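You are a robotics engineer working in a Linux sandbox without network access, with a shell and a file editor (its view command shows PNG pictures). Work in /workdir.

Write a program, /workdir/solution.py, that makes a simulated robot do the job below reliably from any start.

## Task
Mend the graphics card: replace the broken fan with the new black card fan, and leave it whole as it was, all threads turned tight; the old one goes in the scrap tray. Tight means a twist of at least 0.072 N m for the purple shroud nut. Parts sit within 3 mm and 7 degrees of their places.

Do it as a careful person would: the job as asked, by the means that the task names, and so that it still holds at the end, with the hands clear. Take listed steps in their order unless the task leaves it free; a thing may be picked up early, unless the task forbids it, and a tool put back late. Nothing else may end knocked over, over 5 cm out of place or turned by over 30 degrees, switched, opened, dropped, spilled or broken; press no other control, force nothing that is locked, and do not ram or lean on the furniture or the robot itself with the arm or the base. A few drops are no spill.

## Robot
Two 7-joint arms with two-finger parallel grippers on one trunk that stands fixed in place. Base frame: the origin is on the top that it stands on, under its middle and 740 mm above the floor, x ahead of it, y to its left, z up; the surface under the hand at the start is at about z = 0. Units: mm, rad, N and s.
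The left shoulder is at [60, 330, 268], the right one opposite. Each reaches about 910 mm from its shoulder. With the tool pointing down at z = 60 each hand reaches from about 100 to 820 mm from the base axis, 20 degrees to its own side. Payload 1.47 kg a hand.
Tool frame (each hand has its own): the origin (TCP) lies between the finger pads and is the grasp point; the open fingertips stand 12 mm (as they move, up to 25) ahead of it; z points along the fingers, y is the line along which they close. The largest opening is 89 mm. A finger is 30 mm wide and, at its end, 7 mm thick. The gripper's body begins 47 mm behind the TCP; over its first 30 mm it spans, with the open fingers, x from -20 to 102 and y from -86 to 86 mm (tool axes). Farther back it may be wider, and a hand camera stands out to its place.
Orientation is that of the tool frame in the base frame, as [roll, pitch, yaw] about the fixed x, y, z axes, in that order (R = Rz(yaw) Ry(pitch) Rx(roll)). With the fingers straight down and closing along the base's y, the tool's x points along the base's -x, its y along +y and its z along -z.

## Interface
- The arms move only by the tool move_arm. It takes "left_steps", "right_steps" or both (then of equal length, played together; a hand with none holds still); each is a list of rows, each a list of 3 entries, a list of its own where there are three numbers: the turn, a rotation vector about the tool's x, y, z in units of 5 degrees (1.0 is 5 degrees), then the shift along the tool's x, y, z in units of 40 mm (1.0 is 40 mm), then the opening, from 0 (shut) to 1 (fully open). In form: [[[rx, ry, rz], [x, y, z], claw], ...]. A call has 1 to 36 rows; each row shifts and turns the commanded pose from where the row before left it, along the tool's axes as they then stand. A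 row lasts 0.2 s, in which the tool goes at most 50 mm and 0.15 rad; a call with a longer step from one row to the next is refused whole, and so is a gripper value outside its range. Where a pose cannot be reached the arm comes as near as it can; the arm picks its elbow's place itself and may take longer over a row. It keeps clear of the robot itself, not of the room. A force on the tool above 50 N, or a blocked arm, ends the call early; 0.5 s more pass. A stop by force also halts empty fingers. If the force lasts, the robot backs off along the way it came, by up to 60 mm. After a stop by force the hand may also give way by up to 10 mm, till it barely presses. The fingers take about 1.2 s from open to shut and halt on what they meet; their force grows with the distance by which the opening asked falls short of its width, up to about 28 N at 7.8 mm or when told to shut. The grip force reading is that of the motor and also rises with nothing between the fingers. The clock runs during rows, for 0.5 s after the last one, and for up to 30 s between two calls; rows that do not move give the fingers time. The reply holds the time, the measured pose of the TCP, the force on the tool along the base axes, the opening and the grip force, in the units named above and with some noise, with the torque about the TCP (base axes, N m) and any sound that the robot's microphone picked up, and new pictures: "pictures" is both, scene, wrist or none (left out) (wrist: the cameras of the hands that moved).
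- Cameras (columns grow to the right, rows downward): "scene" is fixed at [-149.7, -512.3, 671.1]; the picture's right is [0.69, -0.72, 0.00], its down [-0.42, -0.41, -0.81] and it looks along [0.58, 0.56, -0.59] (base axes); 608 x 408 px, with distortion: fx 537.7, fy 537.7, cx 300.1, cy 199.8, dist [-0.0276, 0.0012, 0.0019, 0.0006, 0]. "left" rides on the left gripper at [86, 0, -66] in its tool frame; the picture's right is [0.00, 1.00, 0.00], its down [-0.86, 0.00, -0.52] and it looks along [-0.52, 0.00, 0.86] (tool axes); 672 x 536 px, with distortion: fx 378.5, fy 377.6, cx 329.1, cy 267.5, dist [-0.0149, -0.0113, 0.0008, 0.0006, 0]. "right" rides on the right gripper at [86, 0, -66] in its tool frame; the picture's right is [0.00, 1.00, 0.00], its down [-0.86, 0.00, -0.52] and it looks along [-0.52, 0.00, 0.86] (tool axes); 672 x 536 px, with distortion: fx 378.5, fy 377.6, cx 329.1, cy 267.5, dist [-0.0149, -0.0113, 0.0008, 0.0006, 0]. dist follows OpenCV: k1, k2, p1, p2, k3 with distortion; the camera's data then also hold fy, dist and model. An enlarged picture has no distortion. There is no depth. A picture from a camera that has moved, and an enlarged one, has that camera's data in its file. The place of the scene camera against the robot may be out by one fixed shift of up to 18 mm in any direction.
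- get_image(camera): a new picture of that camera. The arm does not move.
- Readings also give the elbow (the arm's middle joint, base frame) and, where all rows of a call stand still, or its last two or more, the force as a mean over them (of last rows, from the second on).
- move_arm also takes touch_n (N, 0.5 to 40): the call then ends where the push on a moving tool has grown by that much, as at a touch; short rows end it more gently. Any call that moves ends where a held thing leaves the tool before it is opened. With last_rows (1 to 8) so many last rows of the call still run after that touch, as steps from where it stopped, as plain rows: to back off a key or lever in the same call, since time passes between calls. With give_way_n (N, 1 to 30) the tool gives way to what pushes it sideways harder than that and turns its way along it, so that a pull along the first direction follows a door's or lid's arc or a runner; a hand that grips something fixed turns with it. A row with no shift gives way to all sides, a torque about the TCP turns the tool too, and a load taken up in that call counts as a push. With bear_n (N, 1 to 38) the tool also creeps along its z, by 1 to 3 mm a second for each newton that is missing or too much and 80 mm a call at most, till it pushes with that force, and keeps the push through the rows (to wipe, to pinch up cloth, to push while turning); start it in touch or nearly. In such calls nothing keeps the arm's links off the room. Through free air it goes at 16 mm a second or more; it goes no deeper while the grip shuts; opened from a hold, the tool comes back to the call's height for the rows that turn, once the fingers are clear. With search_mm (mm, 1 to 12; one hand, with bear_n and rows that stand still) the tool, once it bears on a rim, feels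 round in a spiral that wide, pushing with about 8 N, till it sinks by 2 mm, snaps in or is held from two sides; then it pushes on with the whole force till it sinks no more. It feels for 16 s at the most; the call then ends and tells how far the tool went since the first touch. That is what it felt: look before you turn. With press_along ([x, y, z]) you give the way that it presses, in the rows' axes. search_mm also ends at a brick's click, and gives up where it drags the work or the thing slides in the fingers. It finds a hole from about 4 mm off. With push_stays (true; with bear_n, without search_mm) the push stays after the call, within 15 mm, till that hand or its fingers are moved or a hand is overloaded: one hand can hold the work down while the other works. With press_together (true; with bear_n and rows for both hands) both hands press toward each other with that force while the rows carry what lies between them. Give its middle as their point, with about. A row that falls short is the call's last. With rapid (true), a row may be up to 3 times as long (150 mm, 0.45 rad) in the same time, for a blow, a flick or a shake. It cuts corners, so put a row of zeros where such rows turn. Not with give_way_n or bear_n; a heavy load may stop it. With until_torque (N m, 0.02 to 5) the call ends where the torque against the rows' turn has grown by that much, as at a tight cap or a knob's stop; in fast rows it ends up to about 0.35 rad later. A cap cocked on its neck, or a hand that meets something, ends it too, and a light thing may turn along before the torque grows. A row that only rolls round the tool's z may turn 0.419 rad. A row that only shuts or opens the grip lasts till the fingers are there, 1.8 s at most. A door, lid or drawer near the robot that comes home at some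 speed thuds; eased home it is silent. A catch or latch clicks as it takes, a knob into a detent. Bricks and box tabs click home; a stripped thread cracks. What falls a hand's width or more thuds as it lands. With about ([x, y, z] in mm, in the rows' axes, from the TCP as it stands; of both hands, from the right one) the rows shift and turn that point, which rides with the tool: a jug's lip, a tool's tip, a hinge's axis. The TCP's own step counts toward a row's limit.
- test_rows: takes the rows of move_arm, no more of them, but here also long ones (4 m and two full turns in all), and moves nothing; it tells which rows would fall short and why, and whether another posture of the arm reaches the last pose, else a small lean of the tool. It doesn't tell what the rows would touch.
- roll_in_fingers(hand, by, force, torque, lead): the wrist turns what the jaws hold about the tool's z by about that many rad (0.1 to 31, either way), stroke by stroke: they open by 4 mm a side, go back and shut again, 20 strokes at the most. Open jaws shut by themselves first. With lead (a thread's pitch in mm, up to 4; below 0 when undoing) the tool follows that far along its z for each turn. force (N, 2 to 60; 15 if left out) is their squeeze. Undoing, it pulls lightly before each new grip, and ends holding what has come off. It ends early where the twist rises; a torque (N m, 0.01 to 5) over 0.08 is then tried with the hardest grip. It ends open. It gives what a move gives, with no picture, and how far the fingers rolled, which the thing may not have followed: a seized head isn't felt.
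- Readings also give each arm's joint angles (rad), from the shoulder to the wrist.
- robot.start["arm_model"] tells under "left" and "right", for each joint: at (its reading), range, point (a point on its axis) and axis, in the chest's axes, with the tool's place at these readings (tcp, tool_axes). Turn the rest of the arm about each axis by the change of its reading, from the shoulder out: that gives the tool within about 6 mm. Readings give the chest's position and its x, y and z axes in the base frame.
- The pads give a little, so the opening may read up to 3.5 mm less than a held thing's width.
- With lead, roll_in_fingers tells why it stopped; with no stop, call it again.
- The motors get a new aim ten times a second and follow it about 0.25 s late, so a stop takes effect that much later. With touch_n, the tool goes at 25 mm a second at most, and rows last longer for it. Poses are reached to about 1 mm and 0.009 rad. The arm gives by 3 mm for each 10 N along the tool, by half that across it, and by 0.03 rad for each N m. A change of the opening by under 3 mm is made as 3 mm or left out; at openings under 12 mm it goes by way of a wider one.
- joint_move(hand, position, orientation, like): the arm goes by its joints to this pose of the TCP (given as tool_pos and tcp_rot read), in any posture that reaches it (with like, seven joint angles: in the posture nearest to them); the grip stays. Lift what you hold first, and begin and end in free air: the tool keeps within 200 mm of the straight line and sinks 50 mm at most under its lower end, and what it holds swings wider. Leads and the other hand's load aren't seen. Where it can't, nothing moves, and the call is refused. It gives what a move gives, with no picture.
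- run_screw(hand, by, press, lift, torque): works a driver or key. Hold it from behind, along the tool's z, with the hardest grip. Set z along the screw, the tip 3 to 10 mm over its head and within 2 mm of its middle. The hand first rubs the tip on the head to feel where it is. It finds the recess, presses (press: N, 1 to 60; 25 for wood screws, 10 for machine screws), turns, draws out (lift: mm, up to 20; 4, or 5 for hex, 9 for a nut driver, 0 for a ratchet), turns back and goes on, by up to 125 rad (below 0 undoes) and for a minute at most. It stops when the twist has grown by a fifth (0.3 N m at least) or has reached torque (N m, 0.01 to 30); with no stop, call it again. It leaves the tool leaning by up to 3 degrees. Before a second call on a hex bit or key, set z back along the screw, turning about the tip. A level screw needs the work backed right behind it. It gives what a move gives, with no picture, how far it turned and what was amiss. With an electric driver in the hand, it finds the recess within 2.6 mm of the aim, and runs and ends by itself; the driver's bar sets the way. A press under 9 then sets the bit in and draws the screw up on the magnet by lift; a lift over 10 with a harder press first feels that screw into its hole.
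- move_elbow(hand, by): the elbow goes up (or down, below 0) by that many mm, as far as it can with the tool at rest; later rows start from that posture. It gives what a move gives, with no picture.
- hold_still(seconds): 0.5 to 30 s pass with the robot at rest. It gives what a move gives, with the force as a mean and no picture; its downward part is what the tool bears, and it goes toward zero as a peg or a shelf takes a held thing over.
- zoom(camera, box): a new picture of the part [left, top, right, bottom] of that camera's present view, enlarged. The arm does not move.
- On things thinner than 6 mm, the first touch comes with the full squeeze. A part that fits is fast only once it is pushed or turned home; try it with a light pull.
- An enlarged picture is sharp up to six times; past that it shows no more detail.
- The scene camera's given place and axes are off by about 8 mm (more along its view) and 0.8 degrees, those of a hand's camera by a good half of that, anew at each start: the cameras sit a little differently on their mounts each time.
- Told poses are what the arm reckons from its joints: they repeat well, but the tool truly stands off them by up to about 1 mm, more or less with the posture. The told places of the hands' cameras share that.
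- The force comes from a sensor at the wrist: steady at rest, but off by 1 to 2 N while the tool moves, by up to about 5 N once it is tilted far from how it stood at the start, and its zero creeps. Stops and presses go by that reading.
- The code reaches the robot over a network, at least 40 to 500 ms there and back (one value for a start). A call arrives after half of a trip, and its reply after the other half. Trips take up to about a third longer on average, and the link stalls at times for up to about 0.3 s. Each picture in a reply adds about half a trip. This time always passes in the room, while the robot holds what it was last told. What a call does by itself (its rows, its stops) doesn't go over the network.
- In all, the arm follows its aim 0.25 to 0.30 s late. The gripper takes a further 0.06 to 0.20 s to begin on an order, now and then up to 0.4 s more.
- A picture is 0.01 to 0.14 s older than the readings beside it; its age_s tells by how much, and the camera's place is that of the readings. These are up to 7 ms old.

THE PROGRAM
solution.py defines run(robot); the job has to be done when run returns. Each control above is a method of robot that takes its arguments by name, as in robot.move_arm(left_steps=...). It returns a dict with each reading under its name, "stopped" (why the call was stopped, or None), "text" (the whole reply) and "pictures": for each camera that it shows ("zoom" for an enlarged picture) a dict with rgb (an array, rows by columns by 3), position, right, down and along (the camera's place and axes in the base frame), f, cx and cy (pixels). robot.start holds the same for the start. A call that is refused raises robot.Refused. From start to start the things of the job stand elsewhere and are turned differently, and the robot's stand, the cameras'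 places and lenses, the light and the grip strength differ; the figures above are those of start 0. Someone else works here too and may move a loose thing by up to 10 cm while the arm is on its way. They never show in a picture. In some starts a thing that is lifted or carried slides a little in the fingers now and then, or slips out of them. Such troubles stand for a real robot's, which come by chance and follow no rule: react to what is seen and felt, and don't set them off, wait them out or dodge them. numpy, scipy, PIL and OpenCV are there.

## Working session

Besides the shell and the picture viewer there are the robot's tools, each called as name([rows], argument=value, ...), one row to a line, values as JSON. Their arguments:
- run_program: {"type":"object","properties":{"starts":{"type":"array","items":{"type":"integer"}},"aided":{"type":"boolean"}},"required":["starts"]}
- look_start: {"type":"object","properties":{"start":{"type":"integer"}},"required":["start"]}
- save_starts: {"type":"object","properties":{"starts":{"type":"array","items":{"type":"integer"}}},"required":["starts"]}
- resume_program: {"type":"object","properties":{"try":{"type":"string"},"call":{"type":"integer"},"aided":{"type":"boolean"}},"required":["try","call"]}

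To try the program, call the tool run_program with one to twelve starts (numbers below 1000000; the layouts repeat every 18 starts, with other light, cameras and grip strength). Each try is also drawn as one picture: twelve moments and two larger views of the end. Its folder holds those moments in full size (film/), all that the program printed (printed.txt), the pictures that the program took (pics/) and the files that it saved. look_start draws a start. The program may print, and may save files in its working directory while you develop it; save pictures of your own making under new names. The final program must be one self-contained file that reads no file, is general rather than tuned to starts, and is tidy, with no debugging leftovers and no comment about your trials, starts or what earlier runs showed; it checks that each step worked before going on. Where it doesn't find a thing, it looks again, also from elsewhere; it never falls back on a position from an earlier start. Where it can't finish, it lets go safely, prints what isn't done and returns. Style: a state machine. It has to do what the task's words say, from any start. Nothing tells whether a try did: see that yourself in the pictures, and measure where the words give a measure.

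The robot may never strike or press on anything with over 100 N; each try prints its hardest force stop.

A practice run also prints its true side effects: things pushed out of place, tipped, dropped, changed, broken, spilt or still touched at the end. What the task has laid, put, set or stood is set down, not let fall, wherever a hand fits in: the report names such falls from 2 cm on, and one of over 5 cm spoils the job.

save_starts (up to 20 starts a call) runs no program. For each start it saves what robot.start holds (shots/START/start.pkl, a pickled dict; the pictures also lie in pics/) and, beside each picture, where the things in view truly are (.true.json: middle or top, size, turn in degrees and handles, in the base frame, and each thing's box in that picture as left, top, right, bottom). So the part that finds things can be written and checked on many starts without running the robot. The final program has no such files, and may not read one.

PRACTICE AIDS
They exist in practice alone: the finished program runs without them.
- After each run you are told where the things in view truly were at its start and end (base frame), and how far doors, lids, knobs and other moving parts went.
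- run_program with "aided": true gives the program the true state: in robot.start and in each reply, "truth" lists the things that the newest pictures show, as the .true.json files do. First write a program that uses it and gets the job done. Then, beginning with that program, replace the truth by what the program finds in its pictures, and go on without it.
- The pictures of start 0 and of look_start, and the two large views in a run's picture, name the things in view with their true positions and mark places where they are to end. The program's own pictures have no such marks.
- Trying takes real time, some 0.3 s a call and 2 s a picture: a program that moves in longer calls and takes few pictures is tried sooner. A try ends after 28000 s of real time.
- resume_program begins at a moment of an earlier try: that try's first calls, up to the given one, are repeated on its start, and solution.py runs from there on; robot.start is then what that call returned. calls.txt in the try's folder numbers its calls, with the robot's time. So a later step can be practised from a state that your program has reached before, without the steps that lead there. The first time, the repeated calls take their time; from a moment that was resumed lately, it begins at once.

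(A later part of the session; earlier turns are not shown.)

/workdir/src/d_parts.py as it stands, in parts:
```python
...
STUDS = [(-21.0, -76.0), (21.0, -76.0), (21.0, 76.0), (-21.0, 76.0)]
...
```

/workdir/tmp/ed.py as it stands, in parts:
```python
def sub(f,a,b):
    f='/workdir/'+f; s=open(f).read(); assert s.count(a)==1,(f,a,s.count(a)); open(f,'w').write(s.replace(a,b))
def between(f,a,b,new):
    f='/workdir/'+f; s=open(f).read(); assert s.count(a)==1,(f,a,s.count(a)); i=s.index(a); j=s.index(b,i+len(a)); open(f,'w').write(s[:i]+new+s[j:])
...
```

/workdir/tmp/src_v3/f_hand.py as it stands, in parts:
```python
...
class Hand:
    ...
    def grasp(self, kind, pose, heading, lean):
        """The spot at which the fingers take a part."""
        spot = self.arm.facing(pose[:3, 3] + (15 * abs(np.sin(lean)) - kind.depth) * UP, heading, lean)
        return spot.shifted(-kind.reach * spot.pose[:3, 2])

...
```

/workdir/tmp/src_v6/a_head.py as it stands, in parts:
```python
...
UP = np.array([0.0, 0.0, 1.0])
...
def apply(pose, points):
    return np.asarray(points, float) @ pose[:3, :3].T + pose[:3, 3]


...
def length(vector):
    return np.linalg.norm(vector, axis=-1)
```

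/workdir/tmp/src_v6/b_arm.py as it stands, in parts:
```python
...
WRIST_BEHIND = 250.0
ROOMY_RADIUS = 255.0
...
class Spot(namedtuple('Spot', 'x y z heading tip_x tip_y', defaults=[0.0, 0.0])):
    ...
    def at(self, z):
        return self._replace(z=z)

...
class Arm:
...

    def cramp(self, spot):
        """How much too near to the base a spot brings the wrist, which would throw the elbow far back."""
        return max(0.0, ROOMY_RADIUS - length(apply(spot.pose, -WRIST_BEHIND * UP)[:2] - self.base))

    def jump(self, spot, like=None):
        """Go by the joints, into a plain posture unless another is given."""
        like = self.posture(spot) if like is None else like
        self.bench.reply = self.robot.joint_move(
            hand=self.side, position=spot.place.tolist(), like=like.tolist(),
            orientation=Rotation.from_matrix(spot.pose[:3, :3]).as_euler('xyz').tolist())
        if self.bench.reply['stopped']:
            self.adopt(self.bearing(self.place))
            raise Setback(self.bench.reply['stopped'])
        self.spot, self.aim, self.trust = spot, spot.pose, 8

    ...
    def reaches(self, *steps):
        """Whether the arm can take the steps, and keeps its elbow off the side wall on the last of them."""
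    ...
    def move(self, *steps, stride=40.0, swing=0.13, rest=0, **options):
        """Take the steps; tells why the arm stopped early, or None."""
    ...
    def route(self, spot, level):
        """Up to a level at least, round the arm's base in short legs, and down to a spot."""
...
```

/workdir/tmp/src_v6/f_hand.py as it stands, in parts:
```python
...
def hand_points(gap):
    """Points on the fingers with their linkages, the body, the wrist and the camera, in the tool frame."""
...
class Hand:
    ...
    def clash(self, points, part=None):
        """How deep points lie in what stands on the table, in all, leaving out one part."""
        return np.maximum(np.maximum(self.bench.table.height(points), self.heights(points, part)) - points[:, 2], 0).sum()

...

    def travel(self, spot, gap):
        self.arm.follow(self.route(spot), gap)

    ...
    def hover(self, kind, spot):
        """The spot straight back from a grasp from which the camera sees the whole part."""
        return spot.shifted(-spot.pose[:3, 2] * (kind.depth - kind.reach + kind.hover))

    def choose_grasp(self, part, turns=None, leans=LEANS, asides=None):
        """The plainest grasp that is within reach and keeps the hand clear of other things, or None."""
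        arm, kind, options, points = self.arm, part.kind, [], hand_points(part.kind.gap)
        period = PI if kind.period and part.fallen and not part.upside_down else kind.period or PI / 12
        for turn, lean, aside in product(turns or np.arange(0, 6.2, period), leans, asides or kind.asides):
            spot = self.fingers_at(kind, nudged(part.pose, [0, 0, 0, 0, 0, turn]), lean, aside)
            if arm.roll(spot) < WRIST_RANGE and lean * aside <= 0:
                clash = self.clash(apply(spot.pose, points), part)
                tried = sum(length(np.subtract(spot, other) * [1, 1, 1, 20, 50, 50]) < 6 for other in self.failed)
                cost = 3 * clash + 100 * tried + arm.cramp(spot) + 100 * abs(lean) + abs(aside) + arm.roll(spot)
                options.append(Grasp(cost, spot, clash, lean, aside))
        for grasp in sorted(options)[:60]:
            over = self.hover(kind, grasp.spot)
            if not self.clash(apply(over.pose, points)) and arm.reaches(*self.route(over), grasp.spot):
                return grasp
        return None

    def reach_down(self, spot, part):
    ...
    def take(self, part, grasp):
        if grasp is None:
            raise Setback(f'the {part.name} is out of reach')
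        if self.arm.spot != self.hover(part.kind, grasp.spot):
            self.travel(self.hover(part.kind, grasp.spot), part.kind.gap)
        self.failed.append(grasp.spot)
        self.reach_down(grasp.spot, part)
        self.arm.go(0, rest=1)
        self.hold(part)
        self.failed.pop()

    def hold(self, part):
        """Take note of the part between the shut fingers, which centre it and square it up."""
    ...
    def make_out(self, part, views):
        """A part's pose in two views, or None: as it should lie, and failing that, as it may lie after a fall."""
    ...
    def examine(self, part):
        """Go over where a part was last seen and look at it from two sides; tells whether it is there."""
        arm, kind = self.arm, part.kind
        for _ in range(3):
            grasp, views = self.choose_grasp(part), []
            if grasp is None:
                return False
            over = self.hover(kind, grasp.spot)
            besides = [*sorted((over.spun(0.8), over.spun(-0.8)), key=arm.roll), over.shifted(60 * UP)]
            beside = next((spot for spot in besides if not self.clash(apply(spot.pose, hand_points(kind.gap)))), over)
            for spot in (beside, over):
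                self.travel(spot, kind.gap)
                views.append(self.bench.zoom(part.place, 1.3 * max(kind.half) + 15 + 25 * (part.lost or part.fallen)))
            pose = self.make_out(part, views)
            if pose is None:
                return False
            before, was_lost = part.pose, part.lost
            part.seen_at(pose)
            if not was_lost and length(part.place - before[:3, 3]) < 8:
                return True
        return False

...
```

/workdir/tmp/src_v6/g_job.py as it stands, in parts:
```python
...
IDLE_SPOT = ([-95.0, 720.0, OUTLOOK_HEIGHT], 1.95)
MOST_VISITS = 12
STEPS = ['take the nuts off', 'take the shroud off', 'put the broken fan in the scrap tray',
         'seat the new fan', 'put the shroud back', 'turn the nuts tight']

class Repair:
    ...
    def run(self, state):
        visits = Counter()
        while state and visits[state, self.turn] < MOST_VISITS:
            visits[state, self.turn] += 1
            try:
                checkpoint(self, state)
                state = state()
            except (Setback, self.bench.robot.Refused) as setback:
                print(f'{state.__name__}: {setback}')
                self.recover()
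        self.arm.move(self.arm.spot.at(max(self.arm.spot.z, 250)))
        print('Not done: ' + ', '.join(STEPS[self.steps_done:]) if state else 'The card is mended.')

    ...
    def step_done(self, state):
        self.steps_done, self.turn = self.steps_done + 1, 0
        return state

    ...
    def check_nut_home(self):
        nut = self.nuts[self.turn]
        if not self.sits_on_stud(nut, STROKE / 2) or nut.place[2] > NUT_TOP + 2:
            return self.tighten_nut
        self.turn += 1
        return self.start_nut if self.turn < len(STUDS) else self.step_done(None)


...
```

```bash
cd /workdir; cat dev/common.py dev/mk.sh tmp/ed.py tmp/lg.sh tmp/tr.py tmp/cp.py; sh tmp/lg.sh 044_start231 | head -40; python tmp/tr.py 044_start231 30 50
```

```text
import pickle, os, sys, traceback, copyreg, io, zlib
np.set_printoptions(precision=2, suppress=True, linewidth=220)
LOG = open('log.txt', 'w')
TRACE = open('trace.txt', 'w')
DEV = {'calls': 0}
RESUME = None
def note(*items):
    def show(item):
        if isinstance(item, np.ndarray): return '[' + ' '.join('%.2f' % x for x in item.ravel()) + ']'
        return '%.3f' % item if isinstance(item, (float, np.floating)) else str(item)
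    print('  ', DEV['calls'], *map(show, items), file=LOG, flush=True)
def disturbed(goal, what):
    return goal
class Spy:
    def __init__(self, robot):
        self.__dict__.update(real=robot, start=robot.start, Refused=robot.Refused)
    def __getattr__(self, name):
        def call(**kw):
            DEV['calls'] += 1
            r = getattr(self.real, name)(**kw)
            if r.get('stopped') and (not any(k in kw for k in ('touch_n', 'until_torque')) or 'left the' in r['stopped']): note('STOP', r['stopped'][:110], r.get('right_tool_pos'))
            if r.get('pictures'): DEV['pic'] = DEV.get('pic', 0) + 1
            if 'right_elbow' in r and name != 'zoom': _print(DEV['calls'], name, r['clock'], r['right_tool_pos'], r['right_joint angles'], r['right_elbow'], r['right_opening'], r.get('right_mean force', r['right_contact_force']), r['right_moment'], file=TRACE, flush=True)
            for l in r['text'].split('\n'):
                if 'sound' in l: note('SOUND', l)
            return r
        return call
class Saver(pickle.Pickler):
    def persistent_id(self, o):
        if isinstance(o, Spy): return 'ROBOT'
        if isinstance(o, type) and globals().get(getattr(o, '__name__', '')) is o: return o.__name__
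        if isinstance(o, Kind): return [k for k, v in globals().items() if v is o][0]
        if isinstance(o, View): return 'NONE'
class Loader(pickle.Unpickler):
    def persistent_load(self, k): return DEV['robot'] if k == 'ROBOT' else None if k == 'NONE' else globals().get(k)
def checkpoint(repair, state):
    print(f'== {state.__name__} turn {repair.turn} call {DEV["calls"]} t {repair.bench.reply["clock"]}', file=LOG, flush=True)
    b = repair.bench; lens = b.lens; b.lens = dict(lens, rgb=np.zeros_like(lens['rgb'])); reply = b.reply; b.reply = None
    f = io.BytesIO(); Saver(f).dump((repair, state.__name__)); b.lens, b.reply = lens, reply
    open(f'cp{DEV["calls"]}.pkl', 'wb').write(zlib.compress(f.getvalue(), 1))
def restore(robot, path):
    DEV['robot'] = robot; DEV['calls'] = int(os.path.basename(path)[2:-4])
    repair, name = Loader(io.BytesIO(zlib.decompress(open(path, 'rb').read()))).load()
    repair.bench.reply = robot.start; repair.bench.views = []
    if hasattr(repair, 'card'):
        r, h, b = repair, repair.hand, repair.bench
        r.fixture = Part('card', FIXTURE, r.__dict__.pop('card')); h.failed = []; b.rounds = 1
        h.parts = [r.fixture] + [p for p in h.parts if p.name != 'stud']
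        for p in h.parts: p.slope = 0.0
        for p in (r.fixture, r.tray): b.table.leave_out(p)
        b.table.heights[np.flatnonzero((b.table.rooms > 0).sum(1) > 10)[-1] - 2:] = WALL_HEIGHT
        if r.arm.spot[4]: r.arm.spot = Spot.of(r.arm.aim, r.arm.spot.heading)
    t = repair.bench.table
    if t is not None and not hasattr(t, 'side'): t.side = t.cells[0, np.flatnonzero((t.rooms > 0).sum(0) > 10)[0], 1]
    return repair, getattr(repair, name)
_print = print
def print(*a, **k):
    _print(*a, **k)
    if 'file' not in k: _print('!!', DEV['calls'], *a, file=LOG, flush=True)
_run = run
def run(robot):
    try:
        if RESUME:
            repair, state = restore(Spy(robot), RESUME); repair.run(state)
        else: _run(Spy(robot))
    except Exception as e:
        traceback.print_exc(file=LOG); print('EXCEPTION', repr(e)[:200])
    LOG.close()
FITS = []
_view_init = View.__init__
def _tagged(self, picture, mount, gains):
    _view_init(self, picture, mount, gains); self.tag = DEV.get('pic', 0); DEV['cal'] = (mount, gains)
View.__init__ = _tagged
_fit = fit
def fit(views, shapes, pose, freedom, reach=3.0):
    found = _fit(views, shapes, pose, freedom, reach)
    names = [[k for k, v in globals().items() if v is s][0] for s in shapes]
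    with open('fits.pkl', 'ab') as f: pickle.dump(dict(call=DEV['calls'], pics=[v.tag for v in views], cal=DEV['cal'], shapes=names, pose=pose, freedom=freedom, reach=reach, found=found.pose, support=found.support, by=sys._getframe(1).f_code.co_name, up=sys._getframe(2).f_code.co_name), f)
    return found
# usage: mk.sh [experiment|-] [try call]
cd /workdir; cat src/[a-g]_*.py dev/common.py > solution.py
[ -n "$1" ] && [ "$1" != - ] && cat dev/$1.py >> solution.py
[ -n "$2" ] && echo "RESUME = '/workdir/runs/$2/cp$3.pkl'" >> solution.py
python -m py_compile solution.py
def sub(f,a,b):
    f='/workdir/'+f; s=open(f).read(); assert s.count(a)==1,(f,a,s.count(a)); open(f,'w').write(s.replace(a,b))
def between(f,a,b,new):
    f='/workdir/'+f; s=open(f).read(); assert s.count(a)==1,(f,a,s.count(a)); i=s.index(a); j=s.index(b,i+len(a)); open(f,'w').write(s[:i]+new+s[j:])
A,B,C,D,E,F,G=['src/'+n+'.py' for n in 'a_head b_arm c_see d_parts e_bench f_hand g_job'.split()]
grep -v '^ *File\|^    [a-z~^]\|^     \|Traceback\|Stop' /workdir/runs/$1/log.txt | cut -c1-190
import re,sys
run,a,b=sys.argv[1],int(sys.argv[2]),int(sys.argv[3])
for l in open(f'/workdir/runs/{run}/trace.txt'):
    n=int(l.split()[0])
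    if a<=n<=b:
        g=re.findall(r'\[([^]]*)\]',l); o=re.search(r'\] ([\d.]+) \[',l).group(1)
        print(n,l.split()[1][:5],g[0],'j7',g[1].split(',')[-1],'open',o,'F',g[3],'M',g[4].split(',')[-1])
import glob,os,sys,pickle,zlib,io
from PIL import Image
for f in sorted(glob.glob('/workdir/src/[a-g]_*.py')): exec(open(f).read())
np.set_printoptions(precision=2,suppress=True,linewidth=200)
def note(*a): pass
class Loader(pickle.Unpickler):
    def persistent_load(self,k): return None if k in('ROBOT','NONE') else globals()[k]
def cp(run,call=None):
    f=f'/workdir/runs/{run}/cp{call}.pkl' if call is not None else glob.glob(f'/workdir/runs/{run}/cp*.pkl')[0]
    return Loader(io.BytesIO(zlib.decompress(open(f,'rb').read()))).load()[0]
== clear_view turn 0 call 0 t 0.0
== find_card turn 0 call 2 t 5.9
   33 mount [-3.75 -3.35 -1.96] scatter 0.086 9
== find_parts turn 0 call 33 t 66.0
   37 elbow 0.271 [39.0, -428.0, 547.8] [0.11 -0.13 -0.10]
!! 40 find_parts: the arm fell short
== find_parts turn 0 call 42 t 82.4
!! 45 find_parts: the arm fell short
== find_parts turn 0 call 47 t 88.9
!! 50 find_parts: the arm fell short
== find_parts turn 0 call 52 t 95.4
!! 55 find_parts: the arm fell short
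== find_parts turn 0 call 57 t 102.0
!! 60 find_parts: the arm fell short
== find_parts turn 0 call 62 t 109.0
!! 65 find_parts: the arm fell short
== find_parts turn 0 call 67 t 115.5
!! 70 find_parts: the arm fell short
== find_parts turn 0 call 72 t 122.3
!! 75 find_parts: the arm fell short
== find_parts turn 0 call 77 t 128.7
!! 80 find_parts: the arm fell short
== find_parts turn 0 call 82 t 135.3
!! 85 find_parts: the arm fell short
== find_parts turn 0 call 87 t 142.1
!! 90 find_parts: the arm fell short
== find_parts turn 0 call 92 t 148.9
!! 95 find_parts: the arm fell short
!! 98 Not done: take the nuts off, take the shroud off, put the broken fan in the scrap tray, seat the new fan, put the shroud back, turn the nuts tight
30 move_ 229.6, -13.8, 96.1 j7  2.269 open 88.8 F 0.01, 0.36, 0.0 M  0.0
32 move_ 229.5, -13.9, 191.4 j7  2.253 open 88.8 F -0.29, 0.17, 0.21 M  0.01
36 move_ 116.1, -32.9, 162.8 j7  1.988 open 64.0 F 0.1, 0.4, -0.1 M  0.0
37 joint 116.3, -33.2, 162.3 j7  2.129 open 64.0 F 0.0, 0.4, -0.1 M  0.0
38 move_ 116.2, -33.2, 162.3 j7  2.129 open 64.0 F 0.03, 0.42, -0.14 M  0.0
39 move_ 30.2, -86.4, 134.0 j7  1.902 open 64.0 F 0.1, 0.4, -0.1 M  -0.01
40 move_ 29.5, -88.0, 133.0 j7  1.885 open 64.0 F -0.1, 0.3, -0.2 M  -0.01
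41 move_ 29.4, -88.1, 133.0 j7  1.885 open 72.0 F 0.06, 0.46, -0.13 M  -0.01
42 move_ 29.4, -88.1, 133.0 j7  1.885 open 72.0 F 0.07, 0.44, -0.12 M  -0.01
45 move_ 29.3, -87.9, 133.1 j7  1.888 open 64.0 F 0.1, 0.4, 0.0 M  -0.02
46 move_ 29.2, -88.2, 132.9 j7  1.888 open 72.0 F -0.02, 0.47, -0.07 M  -0.01
47 move_ 29.1, -88.2, 132.9 j7  1.888 open 72.0 F -0.05, 0.47, -0.02 M  -0.01
50 move_ 29.1, -88.2, 132.9 j7  1.888 open 64.0 F -0.1, 0.5, 0.1 M  -0.01
```

```bash
cd /workdir; ls runs/044_start231 | head -30; ls runs/044_start231/film; sh tmp/lg.sh 027_start123 | grep -n -A12 "seat_fan" | head -60; grep -n "^3[0-9] \|^4[0-9] " runs/044_start231/trace.txt | cut -c1-220; sed -n 30,48p runs/044_start231/calls.txt | cut -c1-300
```

```text
calls.txt
cp0.pkl
cp2.pkl
cp33.pkl
cp42.pkl
cp47.pkl
cp52.pkl
cp57.pkl
cp62.pkl
cp67.pkl
cp72.pkl
cp77.pkl
cp82.pkl
cp87.pkl
cp92.pkl
film
film.png
fits.pkl
log.txt
pics
printed.txt
solution.py
trace.txt
00_0s.png
01_11s.png
02_30s.png
03_43s.png
04_55s.png
05_68s.png
06_86s.png
07_99s.png
08_112s.png
09_126s.png
10_149s.png
11_157s.png
19:30 move_arm 63.0 [229.6, -13.8, 96.1] [0.829, -0.145, 0.253, 2.621, 0.059, 0.66, 2.269] [55.9, -315.0, 565.0] 88.8 [0.01, 0.36, 0.0] [-0.05, 0.0, 0.0]
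20:32 move_arm 66.0 [229.5, -13.9, 191.4] [0.89, -0.34, 0.178, 2.489, 0.072, 0.986, 2.253] [21.8, -362.0, 562.0] 88.8 [-0.29, 0.17, 0.21] [-0.05, -0.02, 0.01]
21:36 move_arm 71.7 [116.1, -32.9, 162.8] [1.126, -0.552, 0.365, 2.73, 0.023, 0.915, 1.988] [-5.0, -423.0, 543.1] 64.0 [0.1, 0.4, -0.1] [-0.05, 0.02, 0.0]
22:37 joint_move 73.2 [116.3, -33.2, 162.3] [1.403, -0.522, 0.084, 2.731, -0.157, 0.92, 2.129] [39.0, -428.0, 547.8] 64.0 [0.0, 0.4, -0.1] [-0.06, 0.0, 0.0]
23:38 move_arm 74.8 [116.2, -33.2, 162.3] [1.401, -0.522, 0.086, 2.731, -0.155, 0.92, 2.129] [39.0, -428.0, 547.8] 64.0 [0.03, 0.42, -0.14] [-0.06, 0.0, 0.0]
24:39 move_arm 77.5 [30.2, -86.4, 134.0] [1.693, -0.616, 0.267, 2.868, -0.197, 0.988, 1.902] [62.2, -459.0, 535.9] 64.0 [0.1, 0.4, -0.1] [-0.05, 0.02, -0.01]
25:40 move_arm 79.0 [29.5, -88.0, 133.0] [1.698, -0.616, 0.265, 2.871, -0.197, 0.99, 1.885] [63.1, -459.0, 536.2] 64.0 [-0.1, 0.3, -0.2] [-0.04, -0.02, -0.01]
26:41 move_arm 80.6 [29.4, -88.1, 133.0] [1.698, -0.616, 0.265, 2.871, -0.197, 0.99, 1.885] [63.1, -459.0, 536.2] 72.0 [0.06, 0.46, -0.13] [-0.06, 0.0, -0.01]
27:42 move_arm 82.4 [29.4, -88.1, 133.0] [1.698, -0.616, 0.265, 2.871, -0.197, 0.99, 1.885] [63.1, -459.0, 536.2] 72.0 [0.07, 0.44, -0.12] [-0.03, 0.01, -0.01]
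28:45 move_arm 85.7 [29.3, -87.9, 133.1] [1.696, -0.607, 0.271, 2.864, -0.199, 0.997, 1.888] [62.0, -456.1, 537.8] 64.0 [0.1, 0.4, 0.0] [-0.05, 0.01, -0.02]
29:46 move_arm 87.1 [29.2, -88.2, 132.9] [1.696, -0.607, 0.271, 2.864, -0.197, 0.997, 1.888] [62.2, -456.9, 536.9] 72.0 [-0.02, 0.47, -0.07] [-0.06, -0.02, -0.01]
30:47 move_arm 88.9 [29.1, -88.2, 132.9] [1.696, -0.607, 0.271, 2.864, -0.197, 0.997, 1.888] [62.2, -456.9, 536.9] 72.0 [-0.05, 0.47, -0.02] [-0.05, -0.01, -0.01]
30 63.0 s move_arm
31 63.6 s zoom
32 66.0 s move_arm
33 66.5 s zoom
34 67.7 s test_rows
35 68.2 s test_rows
36 71.7 s move_arm
37 73.2 s joint_move
38 74.8 s move_arm
39 77.5 s move_arm
40 79.0 s move_arm
41 80.6 s move_arm
42 82.4 s move_arm
43 83.1 s test_rows
44 83.7 s test_rows
45 85.7 s move_arm
46 87.1 s move_arm
47 88.9 s move_arm
48 89.7 s test_rows
```

look_start(start=249)

```text
clock: 0.0
left_tool_pos: [374.6, 115.0, 312.5]
left_tcp_rot: [-3.14, 0.0, -3.14]
left_contact_force: [-0.1, 0.1, 0.0]
left_moment: [-0.01, -0.01, 0.0]
left_opening: 88.8
left_gripper_force: 0.0
left_joint angles: [1.056, -0.365, -0.384, 2.133, -0.136, 1.349, -2.414]
left_elbow: [48.0, 391.0, 559.0]
right_tool_pos: [343.9, -186.7, 346.8]
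right_tcp_rot: [3.138, -0.002, 3.14]
right_contact_force: [0.0, -0.1, 0.1]
right_moment: [0.01, 0.0, 0.0]
right_opening: 88.8
right_gripper_force: 0.0
right_joint angles: [1.063, -0.611, -0.422, 2.19, -0.234, 1.52, -2.416]
right_elbow: [16.1, -453.0, 534.8]
chest position: [-0.0, 0.1, 268.0]
chest axes: [[1.0, 0.0, 0.0], [0.0, 1.0, 0.0], [0.0, 0.0, 1.0]]
pictures: runs/045_start249/pics/000_scene.png, runs/045_start249/pics/000_right.png, runs/045_start249/pics/000_left.png
```

View /workdir/runs/044_start231/film/06_86s.png

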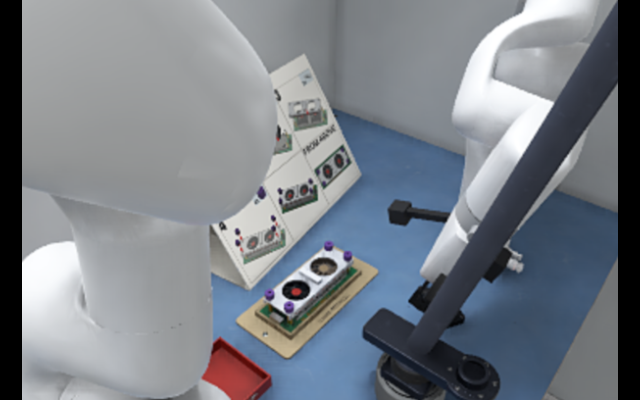

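```bash
cd /workdir; ls runs | tr '\n' ' '; echo; for r in 027_start123 026_start87; do echo $r; grep -n "seat_fan\|grip\|park" runs/$r/log.txt | tail -14 | cut -c1-170; done
```

```text
002_start0 003_start0 004_start0 005_start0 006_start0 007_start0 008_start0 009_start0 010_start0 011_start0 012_start1 012_start12 012_start15 012_start16 012_start17 012_start3 012_start4 012_start5 012_start6 012_start7 012_start8 012_start9 013_start1 013_start12 013_start15 013_start3 013_start5 013_start6 013_start8 013_start9 014_start0 014_start21 014_start23 014_start28 015_start21 015_start23 016_start19 017_start20 018_start36 018_start38 018_start41 018_start46 019_start38 020_start38 021_start38 022_start0 022_start55 022_start57 023_start57 024_start57 025_start0 026_start73 026_start75 026_start77 026_start80 026_start82 026_start84 026_start87 027_start108 027_start110 027_start112 027_start113 027_start114 027_start117 027_start118 027_start119 027_start121 027_start122 027_start123 027_start124 028_start128 028_start130 028_start131 028_start132 028_start133 028_start135 028_start136 028_start137 028_start139 028_start140 028_start142 028_start143 029_start130 030_start130 031_start131 032_start135 033_start132 034_start135 035_start198 035_start199 035_start200 035_start201 035_start202 035_start203 035_start204 035_start205 036_start201 037_start201 038_start201 039_start201 040_start198 041_start198 042_start198 043_start205 044_start217 044_start218 044_start220 044_start221 044_start222 044_start223 044_start225 044_start226 044_start228 044_start229 044_start231 044_start232 045_start249 
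027_start123
026_start87
52:   237 grip [0.87 -0.52 27.24] opening 12.100
53:   238 park shroud [300.00 -435.00 10.00]
64:   269 grip [1.14 -0.83 15.43] opening 49.900
69:== seat_fan turn 0 call 283 t 676.5
74:   299 grip [-1.42 -0.47 19.35] opening 49.900
75:   300 park new fan [100.00 -70.00 12.00]
77:== seat_fan turn 0 call 307 t 725.2
82:   320 grip [-0.00 0.52 14.85] opening 49.900
85:== seat_fan turn 0 call 328 t 767.1
93:   345 grip [0.43 0.27 25.89] opening 12.100
102:   364 grip [-0.02 -0.32 14.90] opening 15.600
117:   445 grip [0.02 -0.47 14.80] opening 14.700
130:   537 grip [0.15 -0.01 15.20] opening 15.200
143:   614 grip [0.41 0.09 15.20] opening 16.100
```

```bash
cd /workdir; sed -n 66,90p runs/026_start87/log.txt | cut -c1-170; grep "^2[89][0-9] \|^30[0-9] " runs/026_start87/trace.txt | cut -c1-170; ls runs/027_start123; cat runs/027_start123/printed.txt | head -20; cat tmp/stat.py
```

```text
== scrap_fan turn 0 call 277 t 664.1
   280 sight scrap tray [212.40 180.26 24.00] off [0.16 0.09 -0.00] tilt 0.000 support 0.737
   283 sight broken fan [212.72 179.75 16.33] off [0.17 -0.05 0.46] tilt 0.003 support 1.000
== seat_fan turn 0 call 283 t 676.5
   290 card [0.61 0.57 0.00] 0.002 support 0.734
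   294 sight new fan [30.73 -157.52 12.06] off [-0.81 0.77 0.06] tilt 0.005 support 1.000
   297 sight new fan [30.45 -157.78 11.91] off [-0.29 -0.26 -0.15] tilt 0.004 support 1.000
   297 miss 232.548
   299 grip [-1.42 -0.47 19.35] opening 49.900
   300 park new fan [100.00 -70.00 12.00]
   305 lowered [0.19 0.11 0.01] [-0.20 1.30 -0.50]
== seat_fan turn 0 call 307 t 725.2
   309 elbow 0.304 [37.0, -365.0, 563.0] [-0.26 0.55 -0.50]
   315 card [-0.24 -0.21 0.00] 0.001 support 0.734
   318 sight new fan [100.44 -69.93 12.05] off [0.25 -0.05 0.04] tilt 0.004 support 1.000
   318 miss 134.777
   320 grip [-0.00 0.52 14.85] opening 49.900
   323 slid new fan [-0.49 0.19 -0.14] [-0.00 0.00 -0.00] support 1.000
   326 lowered [-0.03 0.33 0.11] [-0.10 1.00 -0.30]
== seat_fan turn 0 call 328 t 767.1
   334 card [0.17 0.09 0.00] 0.000 support 0.740
   337 sight new fan [231.11 -86.07 42.16] off [0.37 -0.14 0.05] tilt 0.004 support 1.000
   337 miss 0.343
== fit_shroud turn 0 call 337 t 784.0
   340 elbow 0.367 [-120.2, -394.0, 496.2] [-0.29 0.03 -0.71]
282 move_arm 676.5 [212.5, 180.0, 110.5] [1.36, 0.346, -0.086, 1.95, 0.035, 0.848, -0.314] [94.9, -186.2, 526.0] 64.0 [-0.18, 1.54, -0.92] [-0.21, -0.04, -0.01]
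284 move_arm 680.4 [221.5, 64.7, 124.5] [1.325, 0.003, -0.143, 2.361, 0.003, 0.771, 0.042] [80.1, -280.1, 561.0] 88.9 [-0.3, 1.2, -0.8] [-0.16, -0.03, 0.0]
285 move_arm 683.0 [230.4, -50.1, 124.7] [1.237, -0.328, -0.222, 2.69, -0.094, 0.778, 0.398] [56.0, -377.1, 561.8] 88.9 [-0.09, 0.88, -0.79] [-0.23, -0.06, 0.0]
288 move_arm 688.1 [230.8, -50.6, 125.1] [1.025, -0.325, -0.003, 2.691, 0.002, 0.775, 1.721] [37.0, -368.0, 562.1] 88.9 [-0.38, 1.11, -0.8] [-0.14, -0.08, 0.01]
292 move_arm 693.5 [130.9, -102.3, 124.8] [1.326, -0.651, -0.127, 2.906, -0.005, 0.949, 0.792] [34.0, -464.0, 532.9] 64.0 [-0.2, 1.4, -0.7] [-0.19, -0.03, 0.03]
293 move_arm 697.2 [32.1, -154.2, 109.2] [1.772, -0.768, -0.087, 2.998, -0.033, 1.108, 0.162] [98.0, -492.1, 515.1] 64.0 [-0.57, 1.11, -0.8] [-0.11, -0.06, 0.02]
296 move_arm 701.4 [34.9, -150.9, 110.5] [1.656, -0.616, -0.143, 2.916, 0.091, 1.148, 0.438] [78.1, -456.0, 537.1] 64.0 [-0.06, 0.93, -0.9] [-0.15, 0.03, 0.03]
298 move_arm 706.9 [34.3, -151.0, 29.3] [1.693, -0.29, -0.155, 2.995, 0.176, 0.752, 0.335] [72.0, -362.9, 564.1] 64.0 [-0.3, 0.9, -0.8] [-0.15, -0.03, 0.05]
299 move_arm 709.5 [34.7, -151.0, 29.6] [1.689, -0.29, -0.15, 2.993, 0.173, 0.756, 0.344] [72.0, -362.9, 564.1] 49.9 [-0.38, 1.11, -0.71] [-0.21, 0.01, 0.05]
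301 move_arm 712.5 [34.8, -151.3, 95.1] [1.662, -0.569, -0.143, 2.937, 0.094, 1.082, 0.431] [78.1, -442.9, 543.0] 49.9 [-0.3, 1.1, -1.2] [-0.19, -0.02, 0.05]
302 move_arm 714.8 [100.4, -61.4, 94.7] [1.663, -0.164, -0.211, 2.606, -0.084, 1.047, -0.058] [70.9, -325.9, 565.0] 49.9 [-0.11, 1.29, -1.04] [-0.17, -0.02, 0.01]
303 move_arm 715.9 [100.3, -61.5, 94.8] [1.663, -0.164, -0.211, 2.606, -0.084, 1.047, -0.058] [70.9, -325.9, 565.0] 49.9 [-0.25, 1.14, -1.01] [-0.22, -0.03, 0.01]
304 move_arm 719.5 [99.6, -62.1, 35.4] [1.649, 0.012, -0.199, 2.648, -0.052, 0.833, -0.08] [66.0, -274.1, 560.0] 49.9 [0.1, 1.1, -1.2] [-0.19, 0.03, 0.0]
305 move_arm 721.6 [100.2, -61.9, 29.7] [1.648, 0.031, -0.197, 2.648, -0.049, 0.813, -0.084] [66.1, -269.1, 559.0] 49.9 [-0.2, 1.3, -0.5] [-0.18, -0.02, 0.02]
306 move_arm 723.3 [100.2, -61.9, 29.7] [1.648, 0.031, -0.197, 2.648, -0.049, 0.813, -0.084] [66.1, -269.1, 559.0] 64.0 [-0.16, 1.23, -0.64] [-0.18, -0.01, 0.01]
307 move_arm 725.2 [99.8, -62.3, 105.5] [1.625, -0.192, -0.171, 2.597, -0.08, 1.084, -0.061] [68.8, -335.0, 566.0] 64.0 [-0.1, 0.9, -1.2] [-0.17, 0.0, 0.0]
308 move_arm 729.4 [230.8, -49.5, 125.5] [1.321, -0.335, -0.304, 2.686, -0.141, 0.782, 0.429] [62.9, -380.9, 561.1] 88.9 [-0.13, 1.19, -0.95] [-0.14, -0.09, 0.0]
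309 joint_move 730.9 [230.7, -49.5, 124.5] [1.016, -0.319, 0.009, 2.688, 0.002, 0.773, 0.318] [37.0, -365.0, 563.0] 88.9 [-0.1, 1.1, -0.6] [-0.15, -0.01, 0.0]
calls.txt
cp43.pkl
film
film.png
fits.pkl
log.txt
pics
printed.txt
solution.py
trace.txt
cards [1, 0, 1, 1] [[325, 185], [400, 185], [310, 140], [310, 230], [265, -490]] cpu 5.5
import sys,re,glob,os,numpy as np
for d in sorted(glob.glob(f'/workdir/runs/{sys.argv[1]}_start*'),key=lambda d:int(d.split('start')[1])):
    log=open(d+'/log.txt').read(); L=[l for l in open(d+'/trace.txt')]
    E=np.array([[int(l.split()[0])]+eval(re.findall(r'\[[^]]*\]',l)[2]) for l in L]); E=E[E[:,0]>3]
    m=re.search(r'card \[(\S+) (\S+) \S+\] \S+ tray',log); cy=float(m[2]) if m else 0
    k=E[:,2].argmin(); s=int(d.split('start')[1])
    def mn(p): 
        v=[float(x) for x in re.findall(p,log)]; return '%.2f'%min(v) if v else '-'
    def mx(p): 
        v=[float(x) for x in re.findall(p,log)]; return '%.2f'%max(v) if v else '-'
    print(s,'L%d'%(s%18),'wall %.0f@%d'%(E[k,2]-cy+520,E[k,0]),'minz %.0f'%E[:,3].min(),'scat',mx(r'scatter (\S+)'),'tug',mn(r'tug \d+ (\S+)'),'stud',mn(r'on stud .* support (\S+)'),'card',mn(r'card .* support (\S+)'),'hand',mn(r'slid .* support (\S+)'),'felt',log.count(' felt '),'miss',*[x[:3] for x in re.findall(r'miss (\d\.\d+)',log)],'!!',log.count('!!')-1)
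```

```bash
cd /workdir; cat > tmp/e1.py <<'EOF'
from ed import *
between(B,'    def cramp(self, spot):','    def jump(','''    def cramp(self, spot):
        """How much too near to the base a spot brings the wrist, and how far behind it, where the camera's mast is."""
        wrist = apply(spot.pose, -WRIST_BEHIND * UP)[:2] - self.base
        return max(0.0, ROOMY_RADIUS - length(wrist)) + max(0.0, -wrist[0])

''')
sub(F,'''    def travel(self, spot, gap):
''','''    def can_travel(self, spot, gap, onward):
        """Whether the hand can get to a spot, is clear there and can go on to another."""
        return not self.clash(apply(spot.pose, hand_points(gap))) and self.arm.reaches(*self.route(spot), onward)

    def travel(self, spot, gap):
''')
sub(F,'''        for grasp in sorted(options)[:60]:
            over = self.hover(kind, grasp.spot)
            if not self.clash(apply(over.pose, points)) and arm.reaches(*self.route(over), grasp.spot):
                return grasp
        return None
''','''        best = sorted(options)[:60]
        return next((grasp for grasp in best if self.can_travel(self.hover(kind, grasp.spot), kind.gap, grasp.spot)), None)
''')
sub(F,'''        if self.arm.spot != self.hover(part.kind, grasp.spot):
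            self.travel(self.hover(part.kind, grasp.spot), part.kind.gap)
        self.failed.append(grasp.spot)
''','''        self.failed.append(grasp.spot)
        if self.arm.spot != self.hover(part.kind, grasp.spot):
            self.travel(self.hover(part.kind, grasp.spot), part.kind.gap)
''')
sub(F,'''            beside = next((spot for spot in besides if not self.clash(apply(spot.pose, hand_points(kind.gap)))), over)
''','''            beside = next((spot for spot in besides if self.can_travel(spot, kind.gap, over)), over)
            self.failed.append(grasp.spot)
''')
sub(F,'''            pose = self.make_out(part, views)
''','''            self.failed.pop()
            pose = self.make_out(part, views)
''')
sub(G,'''        self.arm.move(self.arm.spot.at(max(self.arm.spot.z, 250)))
''','')
sub(G,'''        return self.start_nut if self.turn < len(STUDS) else self.step_done(None)
''','''        return self.start_nut if self.turn < len(STUDS) else self.step_done(self.withdraw)

    def withdraw(self):
        self.arm.move(self.arm.spot.at(CLEAR_HEIGHT))
''')
sub(G,'''MOST_VISITS = 12
''','''CLEAR_HEIGHT = 250.0
MOST_VISITS = 12
''')
sub(G,"""'turn the nuts tight']""","""'turn the nuts tight', 'get the hand clear']""")
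EOF
cd tmp && python e1.py && cd .. && sh dev/mk.sh
```

```text
(no output)
```

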